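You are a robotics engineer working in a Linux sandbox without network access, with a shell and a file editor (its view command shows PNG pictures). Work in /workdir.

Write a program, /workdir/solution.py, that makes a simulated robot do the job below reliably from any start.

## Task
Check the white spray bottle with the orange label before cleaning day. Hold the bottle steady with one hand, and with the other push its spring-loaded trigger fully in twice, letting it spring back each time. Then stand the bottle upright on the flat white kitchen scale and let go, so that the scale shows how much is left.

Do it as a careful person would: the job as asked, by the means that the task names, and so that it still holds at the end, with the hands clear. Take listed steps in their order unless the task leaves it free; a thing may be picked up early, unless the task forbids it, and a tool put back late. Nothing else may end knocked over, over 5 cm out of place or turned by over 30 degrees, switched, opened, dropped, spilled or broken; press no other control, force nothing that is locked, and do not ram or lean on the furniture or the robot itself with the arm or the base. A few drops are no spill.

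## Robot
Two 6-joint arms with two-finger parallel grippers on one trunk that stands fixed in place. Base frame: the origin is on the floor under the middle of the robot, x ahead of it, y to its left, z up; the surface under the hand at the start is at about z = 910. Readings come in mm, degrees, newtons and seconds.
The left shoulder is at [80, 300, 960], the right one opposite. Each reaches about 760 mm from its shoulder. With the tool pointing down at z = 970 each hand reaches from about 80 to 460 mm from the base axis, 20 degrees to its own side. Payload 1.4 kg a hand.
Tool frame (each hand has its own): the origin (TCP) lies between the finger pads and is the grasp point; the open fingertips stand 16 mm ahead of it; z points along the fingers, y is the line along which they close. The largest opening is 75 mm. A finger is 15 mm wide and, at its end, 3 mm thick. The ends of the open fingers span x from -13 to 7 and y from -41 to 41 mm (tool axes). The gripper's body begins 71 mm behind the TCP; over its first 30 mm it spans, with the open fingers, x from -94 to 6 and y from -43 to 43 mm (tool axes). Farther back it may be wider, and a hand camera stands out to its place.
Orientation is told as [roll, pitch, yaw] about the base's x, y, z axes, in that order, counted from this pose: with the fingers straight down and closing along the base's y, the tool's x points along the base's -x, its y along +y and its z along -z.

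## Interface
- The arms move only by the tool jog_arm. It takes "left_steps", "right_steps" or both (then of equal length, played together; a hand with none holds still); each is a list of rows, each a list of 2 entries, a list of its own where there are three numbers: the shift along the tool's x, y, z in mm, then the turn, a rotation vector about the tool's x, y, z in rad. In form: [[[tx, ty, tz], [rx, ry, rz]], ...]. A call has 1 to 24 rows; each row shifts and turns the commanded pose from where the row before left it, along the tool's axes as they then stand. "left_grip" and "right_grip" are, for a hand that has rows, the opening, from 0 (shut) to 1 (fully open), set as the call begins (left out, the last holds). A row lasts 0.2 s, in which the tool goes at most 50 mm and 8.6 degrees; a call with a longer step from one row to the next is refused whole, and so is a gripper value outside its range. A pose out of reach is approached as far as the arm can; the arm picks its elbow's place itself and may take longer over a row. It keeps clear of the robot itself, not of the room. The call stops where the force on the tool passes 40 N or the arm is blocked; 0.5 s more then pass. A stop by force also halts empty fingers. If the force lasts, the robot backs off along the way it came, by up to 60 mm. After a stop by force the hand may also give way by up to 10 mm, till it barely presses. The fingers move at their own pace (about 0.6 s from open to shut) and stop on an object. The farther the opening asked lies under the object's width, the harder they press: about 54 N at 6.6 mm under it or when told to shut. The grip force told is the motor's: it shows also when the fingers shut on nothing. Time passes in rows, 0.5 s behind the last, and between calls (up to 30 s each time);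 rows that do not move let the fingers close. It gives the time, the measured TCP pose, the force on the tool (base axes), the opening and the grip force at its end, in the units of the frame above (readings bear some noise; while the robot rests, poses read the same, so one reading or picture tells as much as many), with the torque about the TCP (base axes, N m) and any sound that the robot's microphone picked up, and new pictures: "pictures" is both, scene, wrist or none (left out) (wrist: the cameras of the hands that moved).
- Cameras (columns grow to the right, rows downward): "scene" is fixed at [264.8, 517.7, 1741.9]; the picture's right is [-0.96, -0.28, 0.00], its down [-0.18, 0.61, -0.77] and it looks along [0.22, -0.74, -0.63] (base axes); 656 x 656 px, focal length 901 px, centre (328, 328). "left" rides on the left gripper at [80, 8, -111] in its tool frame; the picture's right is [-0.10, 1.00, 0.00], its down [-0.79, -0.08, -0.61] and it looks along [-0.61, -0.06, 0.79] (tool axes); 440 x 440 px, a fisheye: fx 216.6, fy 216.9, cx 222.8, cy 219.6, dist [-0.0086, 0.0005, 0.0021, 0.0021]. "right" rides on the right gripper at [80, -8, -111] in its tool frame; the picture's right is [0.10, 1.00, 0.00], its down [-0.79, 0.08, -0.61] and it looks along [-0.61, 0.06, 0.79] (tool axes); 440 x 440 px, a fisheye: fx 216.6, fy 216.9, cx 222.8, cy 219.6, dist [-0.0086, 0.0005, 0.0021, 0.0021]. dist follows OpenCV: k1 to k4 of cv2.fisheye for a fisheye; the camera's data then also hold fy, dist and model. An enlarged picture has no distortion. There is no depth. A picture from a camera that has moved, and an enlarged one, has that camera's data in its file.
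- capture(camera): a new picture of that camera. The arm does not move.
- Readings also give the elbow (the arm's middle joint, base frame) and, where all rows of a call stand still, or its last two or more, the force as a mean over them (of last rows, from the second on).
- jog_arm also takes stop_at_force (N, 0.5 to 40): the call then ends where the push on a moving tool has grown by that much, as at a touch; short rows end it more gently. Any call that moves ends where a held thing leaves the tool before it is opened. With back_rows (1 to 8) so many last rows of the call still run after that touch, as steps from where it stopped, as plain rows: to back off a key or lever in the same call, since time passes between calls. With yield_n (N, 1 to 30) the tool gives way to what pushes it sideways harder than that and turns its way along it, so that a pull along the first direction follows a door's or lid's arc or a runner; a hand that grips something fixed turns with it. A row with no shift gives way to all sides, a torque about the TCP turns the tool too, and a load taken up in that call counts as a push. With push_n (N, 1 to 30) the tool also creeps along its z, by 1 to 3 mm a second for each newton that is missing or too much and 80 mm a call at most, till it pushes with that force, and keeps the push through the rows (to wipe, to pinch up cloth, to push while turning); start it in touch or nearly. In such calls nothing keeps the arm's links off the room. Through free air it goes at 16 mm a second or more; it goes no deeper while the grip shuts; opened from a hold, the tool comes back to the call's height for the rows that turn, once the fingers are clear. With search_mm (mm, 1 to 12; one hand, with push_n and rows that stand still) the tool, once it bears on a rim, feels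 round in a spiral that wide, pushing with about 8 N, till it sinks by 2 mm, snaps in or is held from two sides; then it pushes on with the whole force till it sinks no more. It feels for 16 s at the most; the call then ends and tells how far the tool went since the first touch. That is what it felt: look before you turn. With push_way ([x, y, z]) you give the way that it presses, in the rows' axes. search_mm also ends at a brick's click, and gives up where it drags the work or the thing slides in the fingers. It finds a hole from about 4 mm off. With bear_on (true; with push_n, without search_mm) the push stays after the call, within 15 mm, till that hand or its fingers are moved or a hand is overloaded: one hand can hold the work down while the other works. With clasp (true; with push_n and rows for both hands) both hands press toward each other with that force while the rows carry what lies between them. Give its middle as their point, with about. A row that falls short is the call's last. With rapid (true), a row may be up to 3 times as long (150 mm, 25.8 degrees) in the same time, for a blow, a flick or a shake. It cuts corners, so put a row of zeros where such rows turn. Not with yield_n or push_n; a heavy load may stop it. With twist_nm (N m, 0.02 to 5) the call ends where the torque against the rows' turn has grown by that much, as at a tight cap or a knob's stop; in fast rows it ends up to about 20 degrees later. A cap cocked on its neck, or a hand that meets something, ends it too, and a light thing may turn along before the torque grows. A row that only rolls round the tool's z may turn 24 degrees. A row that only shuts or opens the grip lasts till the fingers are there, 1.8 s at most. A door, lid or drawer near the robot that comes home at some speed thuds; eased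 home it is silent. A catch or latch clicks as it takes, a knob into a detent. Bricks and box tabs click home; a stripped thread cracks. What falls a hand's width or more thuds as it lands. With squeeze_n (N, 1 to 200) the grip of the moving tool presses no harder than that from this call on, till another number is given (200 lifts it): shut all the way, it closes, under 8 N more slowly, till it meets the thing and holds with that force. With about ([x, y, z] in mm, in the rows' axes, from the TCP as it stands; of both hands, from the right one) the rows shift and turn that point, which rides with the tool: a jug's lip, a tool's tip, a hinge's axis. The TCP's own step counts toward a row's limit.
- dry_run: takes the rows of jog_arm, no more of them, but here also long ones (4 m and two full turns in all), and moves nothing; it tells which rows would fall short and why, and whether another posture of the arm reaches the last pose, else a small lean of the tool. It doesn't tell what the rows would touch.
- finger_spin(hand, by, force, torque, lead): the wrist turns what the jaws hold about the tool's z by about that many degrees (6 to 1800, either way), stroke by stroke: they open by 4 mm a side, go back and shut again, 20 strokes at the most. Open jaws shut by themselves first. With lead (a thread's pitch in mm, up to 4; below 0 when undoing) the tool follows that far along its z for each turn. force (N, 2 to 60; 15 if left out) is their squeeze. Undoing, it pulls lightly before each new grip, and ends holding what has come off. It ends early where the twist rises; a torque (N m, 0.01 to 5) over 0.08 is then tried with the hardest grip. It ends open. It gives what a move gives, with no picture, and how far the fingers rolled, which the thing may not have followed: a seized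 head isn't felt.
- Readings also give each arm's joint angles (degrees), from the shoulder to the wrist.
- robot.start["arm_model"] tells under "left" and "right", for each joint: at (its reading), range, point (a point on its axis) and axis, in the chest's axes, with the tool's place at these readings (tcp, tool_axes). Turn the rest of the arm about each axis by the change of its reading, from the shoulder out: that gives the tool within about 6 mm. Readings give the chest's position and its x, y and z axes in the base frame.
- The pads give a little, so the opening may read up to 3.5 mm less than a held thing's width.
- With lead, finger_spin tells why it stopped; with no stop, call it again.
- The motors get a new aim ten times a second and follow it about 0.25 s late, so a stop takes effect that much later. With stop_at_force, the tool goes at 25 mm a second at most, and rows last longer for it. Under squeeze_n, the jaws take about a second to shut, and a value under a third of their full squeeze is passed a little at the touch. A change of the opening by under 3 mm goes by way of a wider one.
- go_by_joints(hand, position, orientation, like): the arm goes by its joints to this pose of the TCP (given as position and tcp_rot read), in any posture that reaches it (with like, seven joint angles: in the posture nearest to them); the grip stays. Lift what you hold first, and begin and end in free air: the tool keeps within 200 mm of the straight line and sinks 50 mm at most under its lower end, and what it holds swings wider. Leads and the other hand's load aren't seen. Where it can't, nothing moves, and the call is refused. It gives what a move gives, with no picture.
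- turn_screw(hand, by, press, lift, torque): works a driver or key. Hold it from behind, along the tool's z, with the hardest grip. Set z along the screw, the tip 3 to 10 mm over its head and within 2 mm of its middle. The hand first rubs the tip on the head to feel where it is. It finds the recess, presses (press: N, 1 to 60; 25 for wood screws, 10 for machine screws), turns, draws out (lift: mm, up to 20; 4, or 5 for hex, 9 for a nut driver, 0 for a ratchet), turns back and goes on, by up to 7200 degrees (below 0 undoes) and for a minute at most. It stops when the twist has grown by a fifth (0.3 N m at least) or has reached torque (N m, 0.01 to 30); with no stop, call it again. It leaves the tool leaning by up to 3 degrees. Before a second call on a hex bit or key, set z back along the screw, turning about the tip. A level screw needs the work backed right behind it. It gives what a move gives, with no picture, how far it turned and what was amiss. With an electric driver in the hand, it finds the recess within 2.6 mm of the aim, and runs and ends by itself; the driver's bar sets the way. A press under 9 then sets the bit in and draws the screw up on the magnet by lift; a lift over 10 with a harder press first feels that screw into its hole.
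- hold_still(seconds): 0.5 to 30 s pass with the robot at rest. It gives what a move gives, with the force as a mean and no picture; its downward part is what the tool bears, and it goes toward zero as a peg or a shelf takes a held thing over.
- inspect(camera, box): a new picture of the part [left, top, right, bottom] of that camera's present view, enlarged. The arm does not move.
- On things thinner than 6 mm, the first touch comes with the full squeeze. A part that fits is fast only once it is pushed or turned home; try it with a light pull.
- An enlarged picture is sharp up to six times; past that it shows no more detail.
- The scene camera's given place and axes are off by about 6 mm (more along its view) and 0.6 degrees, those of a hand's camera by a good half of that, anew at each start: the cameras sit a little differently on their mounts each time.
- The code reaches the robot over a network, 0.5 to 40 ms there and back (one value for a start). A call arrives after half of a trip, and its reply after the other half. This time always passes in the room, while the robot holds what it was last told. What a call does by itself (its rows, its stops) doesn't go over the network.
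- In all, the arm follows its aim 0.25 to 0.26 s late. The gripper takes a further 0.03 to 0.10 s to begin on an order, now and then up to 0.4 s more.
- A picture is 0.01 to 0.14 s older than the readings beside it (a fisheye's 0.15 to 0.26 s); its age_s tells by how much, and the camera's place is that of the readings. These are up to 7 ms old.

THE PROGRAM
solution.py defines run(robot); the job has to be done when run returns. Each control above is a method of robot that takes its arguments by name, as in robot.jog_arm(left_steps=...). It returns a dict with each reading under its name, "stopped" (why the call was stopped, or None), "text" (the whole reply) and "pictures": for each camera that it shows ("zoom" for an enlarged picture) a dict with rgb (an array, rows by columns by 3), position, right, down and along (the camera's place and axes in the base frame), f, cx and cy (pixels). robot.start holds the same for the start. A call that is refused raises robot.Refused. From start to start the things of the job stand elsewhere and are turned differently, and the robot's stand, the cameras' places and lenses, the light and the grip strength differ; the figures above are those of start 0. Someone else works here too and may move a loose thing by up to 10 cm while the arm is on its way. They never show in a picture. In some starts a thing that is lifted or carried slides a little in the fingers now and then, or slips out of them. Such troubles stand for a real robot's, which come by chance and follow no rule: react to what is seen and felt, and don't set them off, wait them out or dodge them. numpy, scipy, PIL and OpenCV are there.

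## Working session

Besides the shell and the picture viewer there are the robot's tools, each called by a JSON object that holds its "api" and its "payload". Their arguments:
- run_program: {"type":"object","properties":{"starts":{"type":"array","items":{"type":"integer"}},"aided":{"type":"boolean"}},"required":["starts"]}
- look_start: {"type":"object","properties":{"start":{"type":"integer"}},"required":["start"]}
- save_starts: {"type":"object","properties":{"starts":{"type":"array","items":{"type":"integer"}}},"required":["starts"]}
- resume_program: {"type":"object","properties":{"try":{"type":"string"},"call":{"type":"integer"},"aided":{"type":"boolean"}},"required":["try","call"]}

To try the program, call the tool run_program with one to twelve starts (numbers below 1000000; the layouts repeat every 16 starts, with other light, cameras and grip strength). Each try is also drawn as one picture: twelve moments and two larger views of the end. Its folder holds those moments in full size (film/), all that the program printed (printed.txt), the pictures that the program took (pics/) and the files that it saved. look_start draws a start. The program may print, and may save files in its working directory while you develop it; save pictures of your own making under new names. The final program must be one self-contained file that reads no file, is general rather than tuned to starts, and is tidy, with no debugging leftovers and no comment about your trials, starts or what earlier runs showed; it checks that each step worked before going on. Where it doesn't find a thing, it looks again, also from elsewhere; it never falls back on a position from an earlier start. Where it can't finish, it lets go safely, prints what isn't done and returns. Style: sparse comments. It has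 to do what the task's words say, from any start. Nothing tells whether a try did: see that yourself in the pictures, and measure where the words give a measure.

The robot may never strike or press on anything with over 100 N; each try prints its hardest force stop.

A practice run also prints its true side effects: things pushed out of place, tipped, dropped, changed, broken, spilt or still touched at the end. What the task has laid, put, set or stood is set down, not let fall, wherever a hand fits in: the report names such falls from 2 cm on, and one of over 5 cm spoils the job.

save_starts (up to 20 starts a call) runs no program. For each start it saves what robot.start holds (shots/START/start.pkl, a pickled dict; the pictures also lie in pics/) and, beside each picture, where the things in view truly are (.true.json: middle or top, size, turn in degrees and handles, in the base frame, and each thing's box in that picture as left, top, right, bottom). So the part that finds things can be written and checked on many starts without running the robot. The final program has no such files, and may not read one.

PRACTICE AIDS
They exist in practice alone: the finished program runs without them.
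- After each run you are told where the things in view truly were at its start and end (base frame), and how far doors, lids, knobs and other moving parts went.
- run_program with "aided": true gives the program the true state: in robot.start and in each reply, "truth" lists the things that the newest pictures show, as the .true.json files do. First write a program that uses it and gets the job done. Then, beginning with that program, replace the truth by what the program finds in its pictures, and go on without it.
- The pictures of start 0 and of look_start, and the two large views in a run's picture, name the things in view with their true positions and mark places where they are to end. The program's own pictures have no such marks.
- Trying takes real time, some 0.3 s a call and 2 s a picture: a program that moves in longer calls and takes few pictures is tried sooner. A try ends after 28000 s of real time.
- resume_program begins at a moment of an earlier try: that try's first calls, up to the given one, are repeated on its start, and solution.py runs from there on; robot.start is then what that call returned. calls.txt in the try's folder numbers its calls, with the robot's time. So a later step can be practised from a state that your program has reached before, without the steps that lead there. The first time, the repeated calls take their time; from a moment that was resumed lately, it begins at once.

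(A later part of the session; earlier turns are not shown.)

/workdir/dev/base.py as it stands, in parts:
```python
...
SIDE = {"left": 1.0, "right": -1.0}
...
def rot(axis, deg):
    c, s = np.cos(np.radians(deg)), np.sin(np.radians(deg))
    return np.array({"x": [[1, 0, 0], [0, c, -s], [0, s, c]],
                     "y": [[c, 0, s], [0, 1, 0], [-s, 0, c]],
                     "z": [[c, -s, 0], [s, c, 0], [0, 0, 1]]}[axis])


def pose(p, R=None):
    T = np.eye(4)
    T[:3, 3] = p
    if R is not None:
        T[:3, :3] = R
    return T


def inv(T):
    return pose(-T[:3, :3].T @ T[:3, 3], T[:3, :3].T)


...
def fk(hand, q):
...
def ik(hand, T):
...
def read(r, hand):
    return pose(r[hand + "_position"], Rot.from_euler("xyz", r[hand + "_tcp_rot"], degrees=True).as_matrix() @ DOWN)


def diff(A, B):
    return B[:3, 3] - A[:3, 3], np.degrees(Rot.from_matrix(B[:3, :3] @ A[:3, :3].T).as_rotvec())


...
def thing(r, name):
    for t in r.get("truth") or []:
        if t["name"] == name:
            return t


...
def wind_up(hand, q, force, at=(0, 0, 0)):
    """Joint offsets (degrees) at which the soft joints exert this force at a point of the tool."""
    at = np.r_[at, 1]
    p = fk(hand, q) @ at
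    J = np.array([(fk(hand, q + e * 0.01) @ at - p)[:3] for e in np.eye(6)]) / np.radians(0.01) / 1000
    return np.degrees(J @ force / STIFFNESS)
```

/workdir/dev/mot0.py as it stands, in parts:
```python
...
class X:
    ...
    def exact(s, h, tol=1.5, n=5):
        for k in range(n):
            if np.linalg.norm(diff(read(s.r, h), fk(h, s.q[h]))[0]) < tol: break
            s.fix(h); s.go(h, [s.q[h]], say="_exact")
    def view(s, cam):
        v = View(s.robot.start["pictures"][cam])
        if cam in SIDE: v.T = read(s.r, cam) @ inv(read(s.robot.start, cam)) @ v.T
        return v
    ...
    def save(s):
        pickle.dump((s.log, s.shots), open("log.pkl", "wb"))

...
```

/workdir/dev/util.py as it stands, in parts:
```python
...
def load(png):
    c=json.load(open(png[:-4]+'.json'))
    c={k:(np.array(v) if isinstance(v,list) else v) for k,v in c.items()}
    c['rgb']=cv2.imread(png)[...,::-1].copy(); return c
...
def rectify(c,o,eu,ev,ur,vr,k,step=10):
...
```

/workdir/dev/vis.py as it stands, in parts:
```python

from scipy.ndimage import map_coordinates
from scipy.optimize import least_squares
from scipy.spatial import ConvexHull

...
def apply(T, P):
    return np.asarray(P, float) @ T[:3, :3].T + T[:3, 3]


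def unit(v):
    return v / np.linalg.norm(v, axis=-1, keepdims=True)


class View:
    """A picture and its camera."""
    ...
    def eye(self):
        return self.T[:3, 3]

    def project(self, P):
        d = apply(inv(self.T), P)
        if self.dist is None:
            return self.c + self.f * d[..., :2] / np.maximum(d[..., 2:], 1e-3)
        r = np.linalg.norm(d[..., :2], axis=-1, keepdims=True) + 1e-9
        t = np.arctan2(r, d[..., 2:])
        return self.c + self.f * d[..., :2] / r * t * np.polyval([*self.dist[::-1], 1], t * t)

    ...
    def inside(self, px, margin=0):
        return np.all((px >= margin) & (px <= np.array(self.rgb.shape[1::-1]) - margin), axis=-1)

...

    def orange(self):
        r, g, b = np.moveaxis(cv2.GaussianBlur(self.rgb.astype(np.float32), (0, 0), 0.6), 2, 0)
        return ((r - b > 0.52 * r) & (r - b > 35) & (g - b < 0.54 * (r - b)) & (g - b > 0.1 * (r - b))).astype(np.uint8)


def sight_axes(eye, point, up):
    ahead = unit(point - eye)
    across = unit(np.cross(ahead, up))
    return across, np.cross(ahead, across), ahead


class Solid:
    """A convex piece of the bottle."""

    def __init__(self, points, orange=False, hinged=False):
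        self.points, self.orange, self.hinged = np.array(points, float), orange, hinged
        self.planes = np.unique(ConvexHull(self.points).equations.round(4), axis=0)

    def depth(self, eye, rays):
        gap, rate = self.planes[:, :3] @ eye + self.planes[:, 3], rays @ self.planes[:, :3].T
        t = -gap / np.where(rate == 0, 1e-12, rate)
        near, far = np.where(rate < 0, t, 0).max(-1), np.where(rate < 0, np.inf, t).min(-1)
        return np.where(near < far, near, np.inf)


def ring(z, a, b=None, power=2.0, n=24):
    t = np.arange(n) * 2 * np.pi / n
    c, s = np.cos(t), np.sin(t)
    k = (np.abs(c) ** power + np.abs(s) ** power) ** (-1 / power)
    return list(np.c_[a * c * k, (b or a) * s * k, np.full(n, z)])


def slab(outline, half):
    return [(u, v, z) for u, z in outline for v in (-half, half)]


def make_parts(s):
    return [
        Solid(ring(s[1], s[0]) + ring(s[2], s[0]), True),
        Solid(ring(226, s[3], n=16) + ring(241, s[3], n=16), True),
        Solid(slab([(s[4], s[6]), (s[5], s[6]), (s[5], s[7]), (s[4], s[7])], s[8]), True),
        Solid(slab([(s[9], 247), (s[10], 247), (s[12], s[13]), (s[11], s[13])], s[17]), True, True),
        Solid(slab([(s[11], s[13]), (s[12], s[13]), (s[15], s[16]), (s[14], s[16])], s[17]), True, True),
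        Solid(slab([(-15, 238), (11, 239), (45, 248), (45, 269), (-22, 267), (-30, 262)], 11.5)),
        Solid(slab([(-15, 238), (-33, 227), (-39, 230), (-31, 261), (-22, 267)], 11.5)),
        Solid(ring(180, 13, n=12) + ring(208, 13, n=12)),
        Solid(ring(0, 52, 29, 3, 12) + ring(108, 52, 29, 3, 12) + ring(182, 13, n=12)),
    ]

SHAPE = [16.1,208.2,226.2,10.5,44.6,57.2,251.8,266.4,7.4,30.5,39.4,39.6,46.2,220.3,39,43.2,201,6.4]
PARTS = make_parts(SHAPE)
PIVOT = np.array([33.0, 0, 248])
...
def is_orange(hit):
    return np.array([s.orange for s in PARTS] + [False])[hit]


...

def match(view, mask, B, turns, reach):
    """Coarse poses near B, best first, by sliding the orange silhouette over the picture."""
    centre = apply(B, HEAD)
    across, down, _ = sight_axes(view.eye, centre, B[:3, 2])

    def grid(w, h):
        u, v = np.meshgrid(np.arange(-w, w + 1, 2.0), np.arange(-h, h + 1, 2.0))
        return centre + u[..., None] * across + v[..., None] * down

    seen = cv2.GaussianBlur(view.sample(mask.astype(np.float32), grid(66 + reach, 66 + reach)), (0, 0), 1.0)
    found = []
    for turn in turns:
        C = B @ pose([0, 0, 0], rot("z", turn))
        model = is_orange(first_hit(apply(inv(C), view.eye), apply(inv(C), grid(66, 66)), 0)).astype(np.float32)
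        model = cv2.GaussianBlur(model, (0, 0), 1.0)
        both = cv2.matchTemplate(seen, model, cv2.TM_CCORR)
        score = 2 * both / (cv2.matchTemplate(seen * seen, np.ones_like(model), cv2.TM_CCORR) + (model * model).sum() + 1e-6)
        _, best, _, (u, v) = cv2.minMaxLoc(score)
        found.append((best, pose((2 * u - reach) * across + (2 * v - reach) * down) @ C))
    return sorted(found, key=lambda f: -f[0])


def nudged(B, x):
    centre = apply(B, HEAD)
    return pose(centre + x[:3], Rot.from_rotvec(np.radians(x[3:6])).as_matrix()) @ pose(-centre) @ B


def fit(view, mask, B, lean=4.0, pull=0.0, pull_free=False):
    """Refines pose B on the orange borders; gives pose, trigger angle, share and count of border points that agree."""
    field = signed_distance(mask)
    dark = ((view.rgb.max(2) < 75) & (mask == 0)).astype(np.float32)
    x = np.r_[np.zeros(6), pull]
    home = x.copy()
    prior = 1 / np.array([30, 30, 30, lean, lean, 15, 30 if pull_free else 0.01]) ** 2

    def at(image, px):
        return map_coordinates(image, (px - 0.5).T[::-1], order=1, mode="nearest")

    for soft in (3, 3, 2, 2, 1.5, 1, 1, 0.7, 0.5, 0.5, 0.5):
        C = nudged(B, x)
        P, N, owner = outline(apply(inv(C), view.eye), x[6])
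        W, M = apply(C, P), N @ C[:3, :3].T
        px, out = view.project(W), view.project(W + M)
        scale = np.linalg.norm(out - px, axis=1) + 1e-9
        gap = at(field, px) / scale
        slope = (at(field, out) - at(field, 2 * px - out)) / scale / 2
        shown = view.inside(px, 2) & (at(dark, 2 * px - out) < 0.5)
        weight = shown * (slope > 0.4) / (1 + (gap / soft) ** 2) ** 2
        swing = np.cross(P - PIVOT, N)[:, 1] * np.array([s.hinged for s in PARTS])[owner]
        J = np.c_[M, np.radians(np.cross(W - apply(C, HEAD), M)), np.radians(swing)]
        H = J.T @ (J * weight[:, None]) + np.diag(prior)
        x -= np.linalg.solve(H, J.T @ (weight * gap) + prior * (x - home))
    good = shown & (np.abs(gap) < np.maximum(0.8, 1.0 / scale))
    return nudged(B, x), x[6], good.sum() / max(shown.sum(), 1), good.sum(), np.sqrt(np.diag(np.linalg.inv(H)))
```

{"api": "run_program", "payload": {"starts": [0,9,10,6], "aided": true}}

```text
start 0: the program ran to its end; ended at 51 s after 36 calls; force stops 0; side effects: none; picture: runs/006_start0/film.png
truly, at the start (base frame, mm): spray bottle middle [589.0, -2.0, 1045.0], turned 98.0 degrees; spray bottle trigger middle [595.0, -39.0, 1135.0], turned to -0.0 degrees (shut 0.0, open 20.0); kitchen scale pan top [528.0, -248.0, 928.0], turned -90.0 degrees; kitchen scale middle [510.0, -248.0, 919.0], turned -90.0 degrees; kitchen scale tare button middle [424.0, -303.0, 929.0], slid to -0.0 (shut 0.0, open 2.0); laundry detergent middle [810.0, -330.0, 1051.0], turned -98.0 degrees; measuring jug middle [750.0, -78.0, 982.0], turned -120.0 degrees; lid middle [810.0, -330.0, 1176.0], turned -98.0 degrees; washing machine soap drawer middle [475.0, 44.0, 770.0], slid to 0.0 (shut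 0.0, open 200.0)
truly, at the end (base frame, mm): spray bottle middle [589.0, -2.0, 1045.0], turned 98.0 degrees; spray bottle trigger middle [595.0, -39.0, 1135.0], turned to -0.0 degrees (shut 0.0, open 20.0); kitchen scale pan top [528.0, -248.0, 928.0], turned -90.0 degrees; kitchen scale tare button middle [424.0, -303.0, 929.0], slid to -0.0 (shut 0.0, open 2.0); kitchen scale middle [510.0, -248.0, 919.0], turned -90.0 degrees; washing machine soap drawer middle [475.0, 44.0, 770.0], slid to 0.0 (shut 0.0, open 200.0); laundry detergent middle [810.0, -330.0, 1051.0], turned -98.0 degrees; measuring jug middle [750.0, -78.0, 982.0], turned -120.0 degrees; lid middle [810.0, -330.0, 1176.0], turned -98.0 degrees
truly, parts that move: spray bottle trigger turns from 0 (shut) to 20 (open) degrees: -0 at the start, -0 to -0 on the way, -0 at the end; kitchen scale tare button slides from 0 (shut) to 2 (open) mm: -0 at the start, -0 to -0 on the way, -0 at the end; washing machine soap drawer slides from 0 (shut) to 200 (open) mm: 0 at the start, 0 to 0 on the way, 0 at the end; washer inlet tap turns from 0 (shut) to 90 (open) degrees: 90 at the start, 90 to 90 on the way, 90 at the end; washer mains rocker turns from -7 (shut) to 7 (open) degrees: 7 at the start, 7 to 7 on the way, 7 at the end

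start 9: the program ran to its end; ended at 51 s after 36 calls; force stops 0; side effects: none; picture: runs/006_start9/film.png
truly, at the start (base frame, mm): spray bottle middle [510.0, -50.0, 1045.0], turned -153.0 degrees; spray bottle trigger middle [543.0, -33.0, 1135.0], turned to -0.0 degrees (shut 0.0, open 20.0); kitchen scale pan top [528.0, -291.0, 928.0], turned -90.0 degrees; kitchen scale tare button middle [424.0, -346.0, 929.0], slid to -0.0 (shut 0.0, open 2.0); kitchen scale middle [510.0, -291.0, 919.0], turned -90.0 degrees; washing machine program dial middle [384.0, -237.0, 776.0], turned to 0.0 degrees (shut 0.0, open 315.0)
truly, at the end (base frame, mm): spray bottle middle [510.0, -50.0, 1045.0], turned -153.0 degrees; spray bottle trigger middle [543.0, -33.0, 1135.0], turned to -0.0 degrees (shut 0.0, open 20.0); kitchen scale pan top [528.0, -291.0, 928.0], turned -90.0 degrees; kitchen scale tare button middle [424.0, -346.0, 929.0], slid to -0.0 (shut 0.0, open 2.0); kitchen scale middle [510.0, -291.0, 919.0], turned -90.0 degrees; washing machine soap drawer middle [475.0, -56.0, 770.0], slid to 0.0 (shut 0.0, open 200.0); measuring jug middle [750.0, -121.0, 982.0], turned -120.0 degrees; laundry detergent middle [810.0, -430.0, 1051.0], turned -98.0 degrees
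truly, parts that move: spray bottle trigger turns from 0 (shut) to 20 (open) degrees: -0 at the start, -0 to -0 on the way, -0 at the end; kitchen scale tare button slides from 0 (shut) to 2 (open) mm: -0 at the start, -0 to -0 on the way, -0 at the end; washing machine program dial turns from 0 (shut) to 315 (open) degrees: 0 at the start, 0 to 0 on the way, 0 at the end; washing machine soap drawer slides from 0 (shut) to 200 (open) mm: 0 at the start, 0 to 0 on the way, 0 at the end; washer mains rocker turns from -7 (shut) to 7 (open) degrees: 7 at the start, 7 to 7 on the way, 7 at the end; washer inlet tap turns from 0 (shut) to 90 (open) degrees: 90 at the start, 90 to 90 on the way, 90 at the end

start 10: the program ran to its end; ended at 54 s after 38 calls; force stops 0; side effects: none; picture: runs/006_start10/film.png
truly, at the start (base frame, mm): spray bottle middle [566.0, 40.0, 1045.0], turned 8.0 degrees; spray bottle trigger middle [529.0, 34.0, 1135.0], turned to -0.0 degrees (shut 0.0, open 20.0); kitchen scale pan top [578.0, -127.0, 928.0], turned -90.0 degrees; washing machine power button middle [442.0, -292.0, 760.0], slid to -0.0 (shut 0.0, open 2.0); washing machine start button middle [442.0, -397.0, 760.0], slid to -0.0 (shut 0.0, open 2.0); kitchen scale tare button middle [474.0, -182.0, 929.0], slid to -0.0 (shut 0.0, open 2.0); washing machine program dial middle [434.0, -137.0, 776.0], turned to 0.0 degrees (shut 0.0, open 315.0); kitchen scale middle [560.0, -127.0, 919.0], turned -90.0 degrees; washing machine soap drawer middle [525.0, 44.0, 770.0], slid to 0.0 (shut 0.0, open 200.0)
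truly, at the end (base frame, mm): spray bottle middle [566.0, 40.0, 1045.0], turned 8.0 degrees; spray bottle trigger middle [529.0, 34.0, 1135.0], turned to -0.0 degrees (shut 0.0, open 20.0); kitchen scale pan top [578.0, -127.0, 928.0], turned -90.0 degrees; kitchen scale tare button middle [474.0, -182.0, 929.0], slid to -0.0 (shut 0.0, open 2.0); kitchen scale middle [560.0, -127.0, 919.0], turned -90.0 degrees; washing machine power button middle [442.0, -292.0, 760.0], slid to -0.0 (shut 0.0, open 2.0); washing machine start button middle [442.0, -397.0, 760.0], slid to -0.0 (shut 0.0, open 2.0); washing machine program dial middle [434.0, -137.0, 776.0], turned to 0.0 degrees (shut 0.0, open 315.0); washing machine soap drawer middle [525.0, 44.0, 770.0], slid to 0.0 (shut 0.0, open 200.0)
truly, parts that move: spray bottle trigger turns from 0 (shut) to 20 (open) degrees: -0 at the start, -0 to -0 on the way, -0 at the end; washing machine power button slides from 0 (shut) to 2 (open) mm: -0 at the start, -0 to -0 on the way, -0 at the end; washing machine start button slides from 0 (shut) to 2 (open) mm: -0 at the start, -0 to -0 on the way, -0 at the end; kitchen scale tare button slides from 0 (shut) to 2 (open) mm: -0 at the start, -0 to -0 on the way, -0 at the end; washing machine program dial turns from 0 (shut) to 315 (open) degrees: 0 at the start, 0 to 0 on the way, 0 at the end; washing machine soap drawer slides from 0 (shut) to 200 (open) mm: 0 at the start, 0 to 0 on the way, 0 at the end; washer inlet tap turns from 0 (shut) to 90 (open) degrees: 90 at the start, 90 to 90 on the way, 90 at the end; washer mains rocker turns from -7 (shut) to 7 (open) degrees: 7 at the start, 7 to 7 on the way, 7 at the end

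start 6: the program ran to its end; ended at 51 s after 36 calls; force stops 0; side effects: none; picture: runs/006_start6/film.png
truly, at the start (base frame, mm): spray bottle middle [548.0, 89.0, 1045.0], turned -55.0 degrees; spray bottle trigger middle [526.0, 119.0, 1135.0], turned to -0.0 degrees (shut 0.0, open 20.0); kitchen scale pan top [528.0, -98.0, 928.0], turned -90.0 degrees; kitchen scale tare button middle [424.0, -153.0, 929.0], slid to -0.0 (shut 0.0, open 2.0); kitchen scale middle [510.0, -98.0, 919.0], turned -90.0 degrees; laundry detergent middle [810.0, -330.0, 1051.0], turned -98.0 degrees; washing machine program dial middle [384.0, -137.0, 776.0], turned to 0.0 degrees (shut 0.0, open 315.0); lid middle [810.0, -330.0, 1176.0], turned -98.0 degrees; washing machine soap drawer middle [475.0, 44.0, 770.0], slid to 0.0 (shut 0.0, open 200.0)
truly, at the end (base frame, mm): spray bottle middle [548.0, 89.0, 1045.0], turned -55.0 degrees; spray bottle trigger middle [526.0, 119.0, 1135.0], turned to -0.0 degrees (shut 0.0, open 20.0); kitchen scale pan top [528.0, -98.0, 928.0], turned -90.0 degrees; kitchen scale tare button middle [424.0, -153.0, 929.0], slid to -0.0 (shut 0.0, open 2.0); kitchen scale middle [510.0, -98.0, 919.0], turned -90.0 degrees; washing machine program dial middle [384.0, -137.0, 776.0], turned to 0.0 degrees (shut 0.0, open 315.0); washing machine soap drawer middle [475.0, 44.0, 770.0], slid to 0.0 (shut 0.0, open 200.0); measuring jug middle [750.0, 72.0, 982.0], turned -120.0 degrees; laundry detergent middle [810.0, -330.0, 1051.0], turned -98.0 degrees; lid middle [810.0, -330.0, 1176.0], turned -98.0 degrees
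truly, parts that move: spray bottle trigger turns from 0 (shut) to 20 (open) degrees: -0 at the start, -0 to -0 on the way, -0 at the end; kitchen scale tare button slides from 0 (shut) to 2 (open) mm: -0 at the start, -0 to -0 on the way, -0 at the end; washing machine program dial turns from 0 (shut) to 315 (open) degrees: 0 at the start, 0 to 0 on the way, 0 at the end; washing machine soap drawer slides from 0 (shut) to 200 (open) mm: 0 at the start, 0 to 0 on the way, 0 at the end; washer mains rocker turns from -7 (shut) to 7 (open) degrees: 7 at the start, 7 to 7 on the way, 7 at the end; washer inlet tap turns from 0 (shut) to 90 (open) degrees: 90 at the start, 90 to 90 on the way, 90 at the end
```

```bash
cd /workdir
python3 - <<'E'
import sys,pickle; sys.path.insert(0,'/workdir/dev')
from util import *
exec(open('dev/base.py').read()+open('dev/vis.py').read())
ims=[]
for st,k in ((10,0),(0,0),(6,0),(0,6),(10,6)):
    s=pickle.load(open(f'runs/006_start{st}/log.pkl','rb'))[1][k]
    v=View(s['pic']);m=v.orange();b=thing(s,'spray bottle');B=pose(b['centre'][:2]+[910],rot('z',b['yaw']+180))
    sc,C=match(v,m,B,[0],40)[0]
    if k: C=fit(v,m,C)[0]
    a,_,_=sight_axes(v.eye,C[:3,3],C[:3,2]);print(st,k,s['tag'],np.degrees(np.arccos(abs(a@C[:3,0]))),apply(inv(C),v.eye))
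    ims.append(rectify(s['pic'],C[:3,3],a,C[:3,2],(-60,60) if (st,k) in((10,0),(0,6)) else (-45,45),(-40,240),3))
cv2.imwrite('pics/a.png',np.hstack(ims))
E
```

```text
10 0 whole 19.312414307450606 [ 342.3 -976.9  792.3]
0 0 whole 66.97851257880386 [-563.8 -239.6  831.9]
6 0 whole 85.52808151248674 [759.8  59.4 728.7]
0 6 far 37.271649985268375 [-142.2 -186.9  105.9]
10 6 far 53.79728741255045 [ 184.9 -135.3  122.2]
```

View /workdir/pics/a.png

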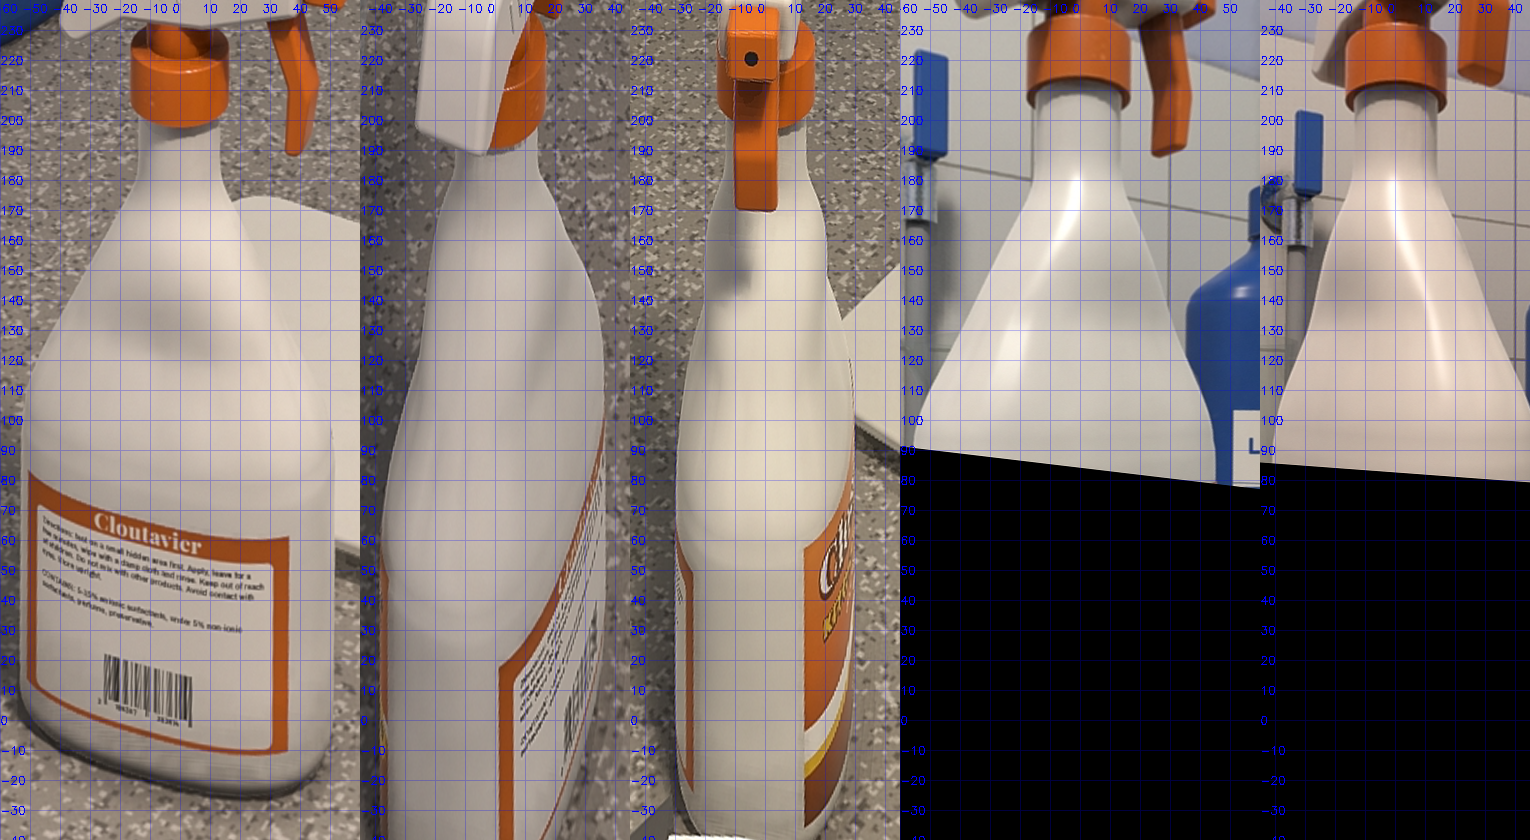

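```bash
cd /workdir; cp dev/vis.py dev/vis_old.py; python3 - <<'E'
s=open('dev/vis.py').read()
head=s[:s.index('class Solid')]
match=s[s.index('def match('):s.index('def fit(')]
new=head+'''class Solid:
    """A convex piece of the bottle."""

    def __init__(self, part, points):
        self.part, self.points = part, np.array(points, float)
        self.planes = np.unique(ConvexHull(self.points).equations.round(4), axis=0).astype(np.float32)
        self.middle = (self.points.min(0) + self.points.max(0)) / 2
        self.radius = np.linalg.norm(self.points - self.middle, axis=1).max()

    def depth(self, eye, rays):
        out = np.full(rays.shape[:-1], np.inf)
        close = np.linalg.norm(np.cross(self.middle - eye, rays), axis=-1) < self.radius
        gap = (self.planes[:, :3] @ eye + self.planes[:, 3]).astype(np.float32)
        rate = rays[close].astype(np.float32) @ self.planes[:, :3].T
        t = -gap / np.where(rate == 0, 1e-12, rate)
        near, far = np.where(rate < 0, t, 0).max(-1), np.where(rate < 0, np.inf, t).min(-1)
        out[close] = np.where(near < far, near, np.inf)
        return out


def ring(z, a, b=None, power=2.0):
    t = np.arange(32) * np.pi / 16
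    c, s = np.cos(t), np.sin(t)
    k = (np.abs(c) ** power + np.abs(s) ** power) ** (-1 / power)
    return list(np.c_[a * c * k, (b or a) * s * k, np.full(32, z)])


def slab(profile, half, bevel):
    profile = np.array(profile, float)
    ahead, behind = unit(np.roll(profile, -1, 0) - profile), unit(np.roll(profile, 1, 0) - profile)
    inset = profile + bevel * (ahead + behind) / np.abs(ahead[:, :1] * behind[:, 1:] - ahead[:, 1:] * behind[:, :1])
    return [(u, side * v, z) for rim, v in ((profile, half - bevel), (inset, half)) for u, z in rim for side in (-1, 1)]


#SHAPE
def make_parts(s):
    s = list(s)
    take = lambda n, k=1: [tuple(s.pop(0) for _ in range(k)) if k > 1 else s.pop(0) for _ in range(n)]
    rc, z0, z1, rs = take(4)
    u0, u1, n0, n1, nh, th, hh = take(7)
    T, Hd = take(6, 2), take(9, 2)
    L = [(z, a, b, p / 10) for z, (a, b, p) in zip((85, 97, 109, 121, 135, 150, 162, 174, 181), take(9, 3))]
    rn, = take(1)
    L = [(5,) + L[0][1:]] + L + [(188, rn), (z0, rn)]
    return [
        Solid("collar", ring(z0, rc) + ring(z1, rc)),
        Solid("stem", ring(z1, rs) + ring(241, rs)),
        Solid("nozzle", slab([(u0, n0), (u1, n0), (u1, n1), (u0, n1)], nh, 0.8)),
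        Solid("trigger", slab([T[0], T[1], T[2], T[5]], th, 0.6)),
        Solid("trigger", slab(T[2:], th, 0.6)),
        Solid("head", slab(Hd[:6], hh, 1.6)),
        Solid("head", slab(Hd[4:] + Hd[:1], hh, 1.6)),
    ] + [Solid("body", ring(*a) + ring(*b)) for a, b in zip(L, L[1:])]

SHAPE = [16.1, 208, 226.2, 10.5, 44.6, 57.5, 251.5, 266.5, 7.6, 7, 11.5,
         30.5, 247, 39.4, 247, 46.2, 220.3, 43.2, 200.5, 38.5, 200.5, 39.3, 220.3,
         -15, 238, 11, 239, 44, 248, 44, 269.5, -21, 267.5, -28, 264, -32, 258, -39, 230.5, -33, 227,
         52.5, 29, 28, 52, 28.7, 28, 49.5, 27.5, 27, 44.5, 26, 26, 37, 23, 25, 29.5, 20.5, 24, 23, 19.3, 22, 17, 16.3, 20, 14, 14, 20, 13.2]
PARTS = make_parts(SHAPE)
#END
PIVOT = np.array([33.0, 0, 248])
HEAD = np.array([0.0, 0, 230])
NAMES = np.array([s.part for s in PARTS] + [""])
ORANGE = np.isin(NAMES, ["collar", "stem", "nozzle", "trigger"])


def hinge(pull):
    return pose(PIVOT, rot("y", pull)) @ pose(-PIVOT)


def first_hit(eye, targets, pull):
    """Index of the piece seen from eye toward each target (bottle frame), -1 for none."""
    back = inv(hinge(pull))
    rays = unit(targets - eye)
    depth = np.array([s.depth(apply(back, eye), rays @ back[:3, :3].T) if s.part == "trigger" else s.depth(eye, rays)
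                      for s in PARTS])
    return np.where(np.isfinite(depth.min(0)), depth.argmin(0), -1)


def outline(eye, pull):
    """The parts' visible borders: points, outward directions and the piece of each."""
    across, down, ahead = sight_axes(eye, np.array([0, 0, 150.0]), np.array([0, 0, 1.0]))
    points, normals, owner = [], [], []
    for i, s in enumerate(PARTS):
        V = apply(hinge(pull), s.points) if s.part == "trigger" else s.points
        flat = (V - eye) @ np.c_[across, down] / np.maximum((V - eye) @ ahead, 1)[:, None]
        hull = V[ConvexHull(flat).vertices]
        edge = np.roll(hull, -1, 0) - hull
        run = np.r_[0, np.cumsum(np.linalg.norm(np.cross(edge, unit(hull - eye)), axis=1))]
        at = np.arange(0.5, run[-1], 1.2 if V[:, 2].max() > 200 else 2.5)
        k = np.searchsorted(run, at) - 1
        P = hull[k] + edge[k] * ((at - run[k]) / np.diff(run)[k])[:, None]
        points.append(P)
        normals.append(unit(np.cross(edge[k], P - eye)))
        owner.append(np.full(len(P), i))
    P, N, owner = map(np.concatenate, (points, normals, owner))
    keep = (first_hit(eye, P - 0.1 * N, pull) == owner) & (NAMES[first_hit(eye, P + 0.4 * N, pull)] != NAMES[owner])
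    return P[keep], N[keep], owner[keep]


'''+match.replace("is_orange(first_hit(apply(inv(C), view.eye), apply(inv(C), grid(66, 66)), 0))","ORANGE[first_hit(apply(inv(C), view.eye), apply(inv(C), grid(66, 66)), 0)]")+'''def nearest_edges(view, W, M, spread):
    """For each point W, the way along M (mm) to the likeliest edge in the picture, and that edge's strength (0 to 1)."""
    px = view.project(W)
    along = unit(view.project(W + np.cross(M, unit(W - view.eye))) - px)
    normal = along[:, ::-1] * [1, -1]
    scale = ((view.project(W + M) - px) * normal).sum(1)
    steps = np.linspace(-2.5, 2.5, 41)
    spread = np.maximum(spread, 0.7 / np.abs(scale))
    at = (px[:, None] - 0.5 + (normal * (scale * spread)[:, None])[:, None] * steps[:, None]).astype(np.float32)
    gx, gy = (cv2.remap(g, at[..., 0], at[..., 1], cv2.INTER_CUBIC) for g in view.gradients)
    across, beside = (((gx * d[:, :1, None] + gy * d[:, 1:, None]) ** 2).sum(2) for d in (normal, along))
    g = np.sqrt(np.maximum(across - 3 * beside, 0))
    a, b, c = g[:, :-2], g[:, 1:-1], g[:, 2:]
    strength = ((b > a) & (b >= c)) * b * b / (b * b + 0.04 ** 2)
    k = (strength * (1 + 2 * b) * np.exp(-steps[1:-1] ** 2 / 2)).argmax(1)
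    a, b, c, strength = (v[np.arange(len(k)), k] for v in (a, b, c, strength))
    return spread * (steps[k + 1] + 0.125 * np.clip(0.5 * (a - c) / (a - 2 * b + c - 1e-9), -1, 1)), strength


def fit(view, B, lean=4.0, pull=0.0, pull_free=False, shift=30.0, turn=15.0):
    x = np.r_[np.zeros(6), pull]
    home = x.copy()
    prior = 1 / np.array([shift, shift, shift, lean, lean, turn, 30 if pull_free else 0.01]) ** 2
    for i, soft in enumerate((3, 3, 2.5, 2, 2, 1.5, 1.5, 1, 1, 0.8, 0.6, 0.5, 0.4, 0.4, 0.4)):
        C = nudged(B, x)
        if i % 3 == 0 or pull_free:
            P, N, owner = outline(apply(inv(C), view.eye), x[6])
            shown = view.inside(view.project(apply(C, P)), 4)
            P, N, owner = P[shown], N[shown], owner[shown]
            if len(P) < 20:
                return None
        W, M = apply(C, P), N @ C[:3, :3].T
        spread = soft * (0.7 + np.linalg.norm(P - HEAD, axis=1) / 70)
        gap, strength = nearest_edges(view, W, M, spread)
        weight = strength / (1 + (gap / spread) ** 2) ** 2
        swing = np.cross(P - PIVOT, N)[:, 1] * (NAMES[owner] == "trigger")
        J = np.c_[M, np.radians(np.cross(W - apply(C, HEAD), M)), np.radians(swing)]
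        H = J.T @ (J * weight[:, None]) + np.diag(prior)
        x += np.linalg.solve(H, J.T @ (weight * gap) - prior * (x - home))
    good = (np.abs(gap) < 0.7) & (strength > 0.3)
    return SimpleNamespace(pose=nudged(B, x), pull=x[6], share=good.mean(), count=good.sum(),
                           sigma=np.sqrt(np.diag(np.linalg.inv(H))), dbg=(W, good))
'''
new=new.replace("from scipy.ndimage import map_coordinates\nfrom scipy.optimize import least_squares\n","from functools import cached_property\nfrom types import SimpleNamespace\n")
new=new.replace("    def orange(self):",'''    @cached_property
    def gradients(self):
        image = cv2.GaussianBlur(np.log(self.rgb.astype(np.float32) + 80), (0, 0), 0.9) * 1.7
        return cv2.Sobel(image, -1, 1, 0) / 8, cv2.Sobel(image, -1, 0, 1) / 8

    def orange(self):''').replace("(r - b > 0.52 * r) & (r - b > 35)","(r - b > 0.48 * r) & (r - b > 32)")
open('dev/vis.py','w').write(new)
E
cat > dev/dbg.py <<'E'
def draw(v,W,good,size=300,text=''):
    px=v.project(W);c=(px.min(0)+px.max(0))/2;h=np.abs(px-c).max()*1.1;k=size/2/h
    im=cv2.warpAffine(v.rgb[...,::-1].copy(),np.array([[k,0,size/2-k*(c[0]-.5)],[0,k,size/2-k*(c[1]-.5)]]),(size,size))
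    for p,g in zip((px-c)*k+size/2,good): cv2.circle(im,tuple(p.round().astype(int)),0 if g else 1,(0,255,0) if g else (255,0,255),-1)
    cv2.putText(im,text,(2,12),0,.45,(255,0,0),1)
    return im
def sheet(ims,cols,name='pics/a.png'):
    ims=ims+[ims[0]*0]*(-len(ims)%cols)
    cv2.imwrite(name,np.vstack([np.hstack(ims[i:i+cols]) for i in range(0,len(ims),cols)]))
E
cat > dev/calib2.py <<'E'
import sys,pickle,glob,time; sys.path.insert(0,'/workdir/dev')
from util import load
exec(open('dev/base.py').read()+open('dev/vis.py').read()+open('dev/dbg.py').read())
D=[]
for f,(x,y,a),sc in [('002_start12/pics/002',(511,40,17.4),1),('002_start13/pics/002',(583,35,215.3),1),('002_start12/pics/001',(511,40,17.4),1),('002_start13/pics/001',(583,35,215.3),1),('003_start2/pics/005',(590,69,-90),0),('003_start2/pics/023',(590,69,-90),0)]:
    D.append([View(load(f'runs/{f}_zoom.png')),pose([x,y,910],rot('z',a)),sc,f])
for f in sorted(glob.glob('runs/006_*/log.pkl')):
    S=pickle.load(open(f,'rb'))[1];b=thing(S[0],'spray bottle')
    for s in S:
        if s['tag'] in('whole','head','far','near'): D.append([View(s['pic']),pose(b['centre'][:2]+[910],rot('z',b['yaw']+180)),s['cam']=='scene',f[14:16]+s['cam']+s['tag']])
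for d in D:
    v,B,sc,n=d; d.append(fit(v,match(v,v.orange(),B,[0],40)[0][1],lean=.7 if sc else 4).pose)
s=np.array(SHAPE,float);n=len(s);s0=s.copy()
pr=np.full(n,1/1.5**2);pr[1]=1e4
for it,soft in enumerate((1.5,1.2,1,.8,.7,.6,.5,.5,.4,.4)):
    PARTS=make_parts(s)
    dV=[[(a.points-b.points)/.1 for a,b in zip(make_parts(s+np.eye(n)[j]*.1),PARTS)] for j in range(n)]
    dV=[np.stack([dV[j][i] for j in range(n)],-1) for i in range(len(PARTS))]
    DD=[np.linalg.norm(p.points[:,None]-p.points[None],axis=2) for p in PARTS]
    H=np.zeros((n+6*len(D),)*2);g=np.zeros(len(H));H[:n,:n]=np.diag(pr);g[:n]=-pr*(s-s0);tot=[]
    for k,(v,B,sc,_,C) in enumerate(D):
        P,N,o=outline(apply(inv(C),v.eye),0);m=v.inside(v.project(apply(C,P)),4)&(P[:,2]>10);P,N,o=P[m],N[m],o[m]
        W,M=apply(C,P),N@C[:3,:3].T;gap,st=nearest_edges(v,W,M,np.full(len(P),soft));w=st/(1+(gap/soft)**2)**2*4
        Js=[]
        for p,nn,i in zip(P,N,o):
            d=np.linalg.norm(PARTS[i].points-p,axis=1);E=d[:,None]+d[None]-DD[i];a,b=np.unravel_index(E.argmin(),E.shape);u=d[b]/(d[a]+d[b]+1e-9)
            Js.append(nn@(u*dV[i][a]+(1-u)*dV[i][b]))
        J=np.c_[np.array(Js),M,np.radians(np.cross(W-apply(C,HEAD),M))];ix=np.r_[:n,n+6*k:n+6*k+6]
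        H[np.ix_(ix,ix)]+=J.T@(J*w[:,None]);g[ix]+=J.T@(w*gap)
        e=np.r_[apply(C,HEAD)-apply(B,HEAD),diff(B,C)[1]];p=1/np.array([5]*3+[.6]*3 if sc else [12]*3+[4]*3)**2
        H[ix[n:],ix[n:]]+=p;g[ix[n:]]-=p*e;tot.append(((abs(gap)<.5)&(st>.3)).mean())
    z=np.linalg.solve(H,g);s+=z[:n];print(np.mean(tot).round(3),end=' ')
    for k,d in enumerate(D): d[4]=nudged(d[4],z[n+6*k:n+6*k+6])
print(s.round(1).tolist());PARTS=make_parts(s);np.save('dev/shape.npy',s)
ims=[]
for v,B,sc,nm,C0 in D:
    t=time.time();m=match(v,v.orange(),B,[0],40)[0];r=fit(v,m[1],lean=.7 if sc else 4);C=r.pose
    print(nm[-12:],round(m[0],2),apply(C,[0,0,195])-apply(B,[0,0,195]),diff(B,C)[1],round(r.share,2),r.count)
    ims.append(draw(v,*r.dbg,text=nm))
print(time.time()-t)
sheet(ims[::4],5)
E
time python3 dev/calib2.py
```

```text
0.737 0.813 0.84 0.847 0.848 0.85 0.851 0.85 0.852 0.849 [16.2, 208.0, 226.2, 10.4, 44.3, 57.3, 251.7, 266.4, 7.8, 6.5, 11.7, 30.3, 246.1, 39.6, 247.2, 46.4, 220.0, 43.4, 201.0, 38.4, 201.0, 39.2, 222.1, -15.8, 236.4, 11.5, 238.9, 43.8, 248.6, 43.0, 269.4, -20.6, 266.0, -28.2, 262.7, -32.0, 257.1, -39.3, 230.4, -33.4, 225.3, 52.9, 29.3, 26.1, 52.8, 28.7, 26.6, 50.4, 27.5, 26.2, 44.8, 24.4, 26.0, 37.4, 20.3, 25.7, 29.6, 20.4, 23.7, 23.2, 20.0, 21.7, 16.9, 16.6, 19.9, 14.2, 14.1, 19.8, 13.5]
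t12/pics/002 0.99 [ 4.1 -8.6  7.5] [-0.3 -0.4 -0.1] 0.96 444
t13/pics/002 0.99 [11.  -6.4 -5.3] [ 0.1  0.1 -0.1] 0.97 453
t12/pics/001 0.99 [ 4.2 -9.1  8.6] [-2.4 -1.3  0.1] 0.84 487
t13/pics/001 0.99 [11.2 -6.7 -5.7] [0.3 0.3 0. ] 0.93 561
rt2/pics/005 0.97 [ 7.  -5.7 19.5] [ 0.5 -1.7 -0.8] 0.94 469
rt2/pics/023 0.99 [-2.4 10.9  6.2] [ 2.  -0.6  1.3] 0.79 416
0/scenewhole 0.99 [-12.4   0.8   7.3] [ 0.1  0.1 -0.1] 0.96 428
0/scenehead 0.99 [-12.7   1.1   7.6] [ 0.3  0.3 -0.1] 0.98 340
0/leftfar 0.98 [ 3.1  2.7 -7.1] [-0.   1.7 -0.1] 0.91 266
0/leftnear 0.94 [ 6.7  0.9 -5.5] [-1.   1.6  0. ] 0.95 241
0/leftfar 0.98 [  5.    3.4 -10.2] [-0.6  1.3  0.3] 0.95 437
0/leftfar 0.98 [ 7.6  3.1 -7.3] [-0.2  0.8  0.4] 0.87 445
0/leftnear 0.94 [10.7  4.6 -5.3] [-0.4  1.2 -0.1] 0.9 402
0/rightfar 0.86 [ 1.9  8.6 12.8] [-0.1 -4.4 -0.8] 0.88 341
0/rightnear 0.8 [-2.6  6.9 16.7] [ 1.3 -4.1 -1.2] 0.94 332
0/rightfar 0.95 [-2.3  0.2 22.6] [ 0.1 -3.7 -0.2] 0.89 403
0/rightfar 0.98 [-11.6  -1.6  13. ] [ 0.7 -0.6 -0.8] 0.92 420
0/rightnear 0.95 [-11.6  -4.1  12.5] [ 1.  -0.5 -1.1] 0.92 391
10scenewhole 0.99 [-4.1  4.5 13.8] [ 0.5 -0.2 -0.4] 0.89 542
10scenehead 0.99 [-4.5  5.3 14.5] [-0.1 -0.5 -0.4] 0.93 443
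10leftfar 0.96 [14.2  3.7 -5.8] [ 1.3 -1.9  0.7] 0.89 453
10leftnear 0.96 [12.5  0.6 -3.4] [ 0.  -1.8  1.5] 0.95 424
10leftfar 0.97 [ 1.9  8.1 -6.8] [ 1.7 -0.7  1.5] 0.94 403
10leftfar 0.91 [-7.2  3.7 -6.6] [1.7 1.9 1.8] 0.89 332
10leftnear 0.91 [-0.5  5.2 -6.7] [0.3 2.9 2.8] 0.81 273
10rightfar 0.97 [-2.8  3.1  0.6] [ 0.  -2.1  0.7] 0.91 475
10rightnear 0.97 [-1.6  1.8 -0.2] [ 0.7 -1.6 -0.2] 0.92 419
10rightfar 0.91 [1.4 5.1 3.4] [-0.6 -0.7  0.6] 0.85 358
10rightfar 0.95 [ 4.   5.7 -0.5] [-0.   1.8  0.4] 0.85 333
10rightnear 0.93 [8.3 2.8 3.5] [ 0.2  1.5 -0.5] 0.8 302
6/scenewhole 1.0 [12.  -5.4 -4.2] [-0.4 -0.4 -0.3] 0.87 436
6/scenehead 1.0 [5.2 2.9 2. ] [-0.1 -0.1  0. ] 0.97 362
6/leftfar 0.81 [-18.7   5.2  13.2] [ 0.9 -5.3  0.6] 0.91 301
6/leftnear 0.74 [-26.2   2.8  11.6] [-0.2 -5.3  0.4] 0.94 275
6/leftfar 0.72 [-23.9   1.2  33.8] [-2.3 -4.9  1.1] 0.91 272
6/leftfar 0.9 [-24.9  -1.9  18.4] [-2.2  3.9 -2.7] 0.38 155
6/leftnear 0.69 [-28.1   0.4  13.6] [-4.9 -4.   0.6] 0.72 259
6/rightfar 0.97 [  9.5 -13.  -12.4] [0.3 3.3 0.5] 0.93 383
6/rightnear 0.92 [ 14.1 -11.8 -14.8] [0.3 3.5 0.4] 0.93 351
6/rightfar 0.95 [  3.6 -10.5 -20.4] [0.2 2.4 0.6] 0.95 460
6/rightfar 0.99 [  2.6  -2.1 -12.6] [-0.5  1.5  0.6] 0.95 456
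6/rightnear 0.98 [  6.9  -2.3 -13.7] [-0.7  1.2  0.8] 0.94 419
9/scenewhole 0.99 [  0.6 -10.7   7.2] [-1.6 -1.5  0.1] 0.83 477
9/scenehead 0.99 [-1.1 -8.3  7.8] [ 0.1 -0.4 -0.1] 0.98 460
9/leftfar 0.95 [-7.5 -9.5 13.1] [ 0.3 -2.9  1. ] 0.91 470
9/leftnear 0.84 [-11.1  -7.   16.4] [-1.3 -2.8  0.9] 0.94 435
9/leftfar 0.97 [-5.5 -2.6 25.5] [-2.3 -2.2  0.7] 0.93 421
9/leftfar 0.96 [-7.3  2.  14.4] [-3.4 -0.4  0.5] 0.83 297
9/leftnear 0.9 [-7.8  5.5 15.2] [-3.3 -0.7  0.6] 0.86 275
9/rightfar 0.97 [15.4 -5.1 -9. ] [-1.  -0.9 -0.4] 0.89 389
9/rightnear 0.97 [19.2 -3.7 -9.4] [-1.4 -0.8 -1.2] 0.97 377
9/rightfar 0.99 [ 12.1  -5.3 -17.7] [-4.  -0.4  0. ] 0.91 262
9/rightfar 0.96 [ 5.9 -2.2 -8.9] [-6.4  2.8 -0.2] 0.92 400
9/rightnear 0.96 [10.1 -1.9 -9.5] [-5.6  3.4 -0.9] 0.9 346
0.07890772819519043
real	0m23.362s
user	0m32.739s
sys	0m0.405s
```

View /workdir/pics/a.png

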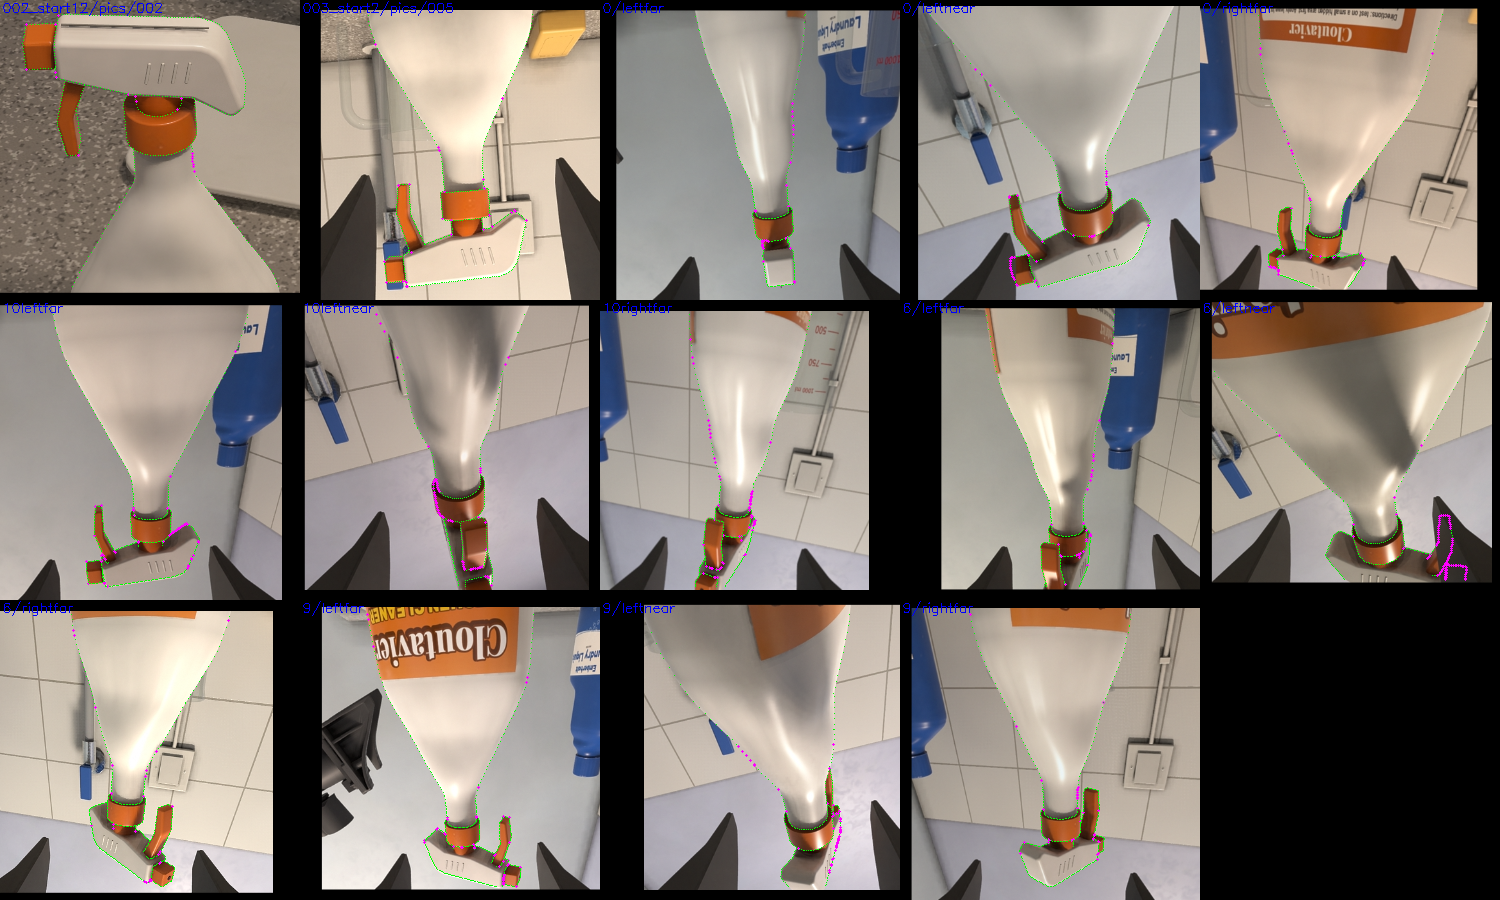

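```bash
cd /workdir; python3 - <<'E'
import numpy as np,re
s=open('dev/vis.py').read();v=np.load('dev/shape.npy').round(1).tolist()
s=s[:s.index('SHAPE = [16.1')]+f'SHAPE = {v}\n'+s[s.index('PARTS = make_parts(SHAPE)'):]
open('dev/vis.py','w').write(s)
E
cat > dev/t2.py <<'E'
import sys,pickle,glob,time; sys.path.insert(0,'/workdir/dev')
from util import *
from scipy.optimize import least_squares
exec(open('dev/base.py').read()+open('dev/vis.py').read()+open('dev/dbg.py').read())
ims=[]
for f in sorted(glob.glob('runs/006_*/log.pkl')):
    S=pickle.load(open(f,'rb'))[1];b=thing(S[0],'spray bottle');ax=thing(S[0],'spray bottle trigger')['axis'];B=pose(b['centre'][:2]+[910],rot('z',b['yaw']+180))
    for h in SIDE:
        O=[]
        for s in S:
            if s['cam']==h and s['tag'] in('far','near'):
                v=View(s['pic']);r=fit(v,match(v,v.orange(),B,[0],50)[0][1])
                if r.share>.6:O.append((ik(h,s['tool'][h]),inv(s['tool'][h])@r.pose))
        def err(x):
            return np.array([np.r_[apply(C,HEAD)-apply(B,HEAD),diff(B,C)[1]] for C in [fk(h,q+x[:6])@pose(x[6:])@Z for q,Z in O]])
        z=least_squares(lambda x:np.r_[(err(x)/[1.5,1.5,1.5,.6,.6,.6]).ravel(),x/[1,1,1,2,2,2,2.5,2.5,2.5]],np.zeros(9))
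        print(f[14:16],h,z.x,'rms',np.sqrt((err(z.x)**2).mean(0)))
S=pickle.load(open('runs/006_start0/log.pkl','rb'))[1]
s=S[2];T=s['tool']['left'];print(inv(T)@View(s['pic']).T)
a=rectify(s['pic'],apply(T,[6,0,0]),T[:3,1],T[:3,2],(-75,75),(-50,30),4)
b=rectify(s['pic'],apply(T,[0,-37.5,0]),T[:3,0],T[:3,2],(-60,15),(-50,30),4)
c=rectify(s['pic'],apply(T,[0,37.5,0]),T[:3,0],T[:3,2],(-60,15),(-50,30),4)
s=[s for s in S if s['tag']=='shut'][0];T=s['tool']['left']
d=rectify(s['pic'],apply(T,[6,0,0]),T[:3,1],T[:3,2],(-35,35),(-50,30),4)
cv2.imwrite('pics/a.png',np.hstack([a,b,c,d]))
E
python3 dev/t2.py
```

```text
0/ left [-0.7 -0.5  0.4 -1.   0.3  0.9 -2.3  0.1 -3.1] rms [1.5 0.9 0.7 0.6 0.5 0.3]
0/ right [-1.   1.2 -0.4  2.2  1.7  1.7  0.3  1.4 -0.1] rms [0.7 1.1 1.  0.2 0.4 0.3]
10 left [ 0.2 -0.7  0.7 -0.5 -1.7 -2.  -3.6 -2.1  1.5] rms [2.4 1.2 1.5 0.7 0.7 0.4]
10 right [ 0.2 -0.3  0.6  0.2 -0.5  1.  -1.  -3.7 -3. ] rms [1.4 0.8 0.8 0.6 1.1 0.3]
6/ left [ 0.8  2.6 -3.   6.6 -0.8  0.4 -1.2  4.2 12.5] rms [1.9 1.1 2.5 0.3 0.5 0.7]
6/ right [ 1.1 -1.4  0.9 -2.  -1.  -1.4 -1.4  4.2  5.2] rms [1.7 1.2 1.4 0.9 0.5 0.7]
9/ left [ 0.9  1.8 -1.1  2.9 -1.3  0.1  0.2  1.8 -2.8] rms [0.8 1.4 1.7 0.4 0.6 0.5]
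9/ right [ 0.5 -2.   1.9 -2.8 -0.1  3.8 -0.2  2.4 -1.3] rms [0.9 0.7 1.7 0.4 0.5 0.3]
[[  -0.1   -0.8   -0.6   80.1]
 [   1.    -0.1   -0.1    8.6]
 [   0.    -0.6    0.8 -111.7]
 [   0.     0.     0.     1. ]]
```

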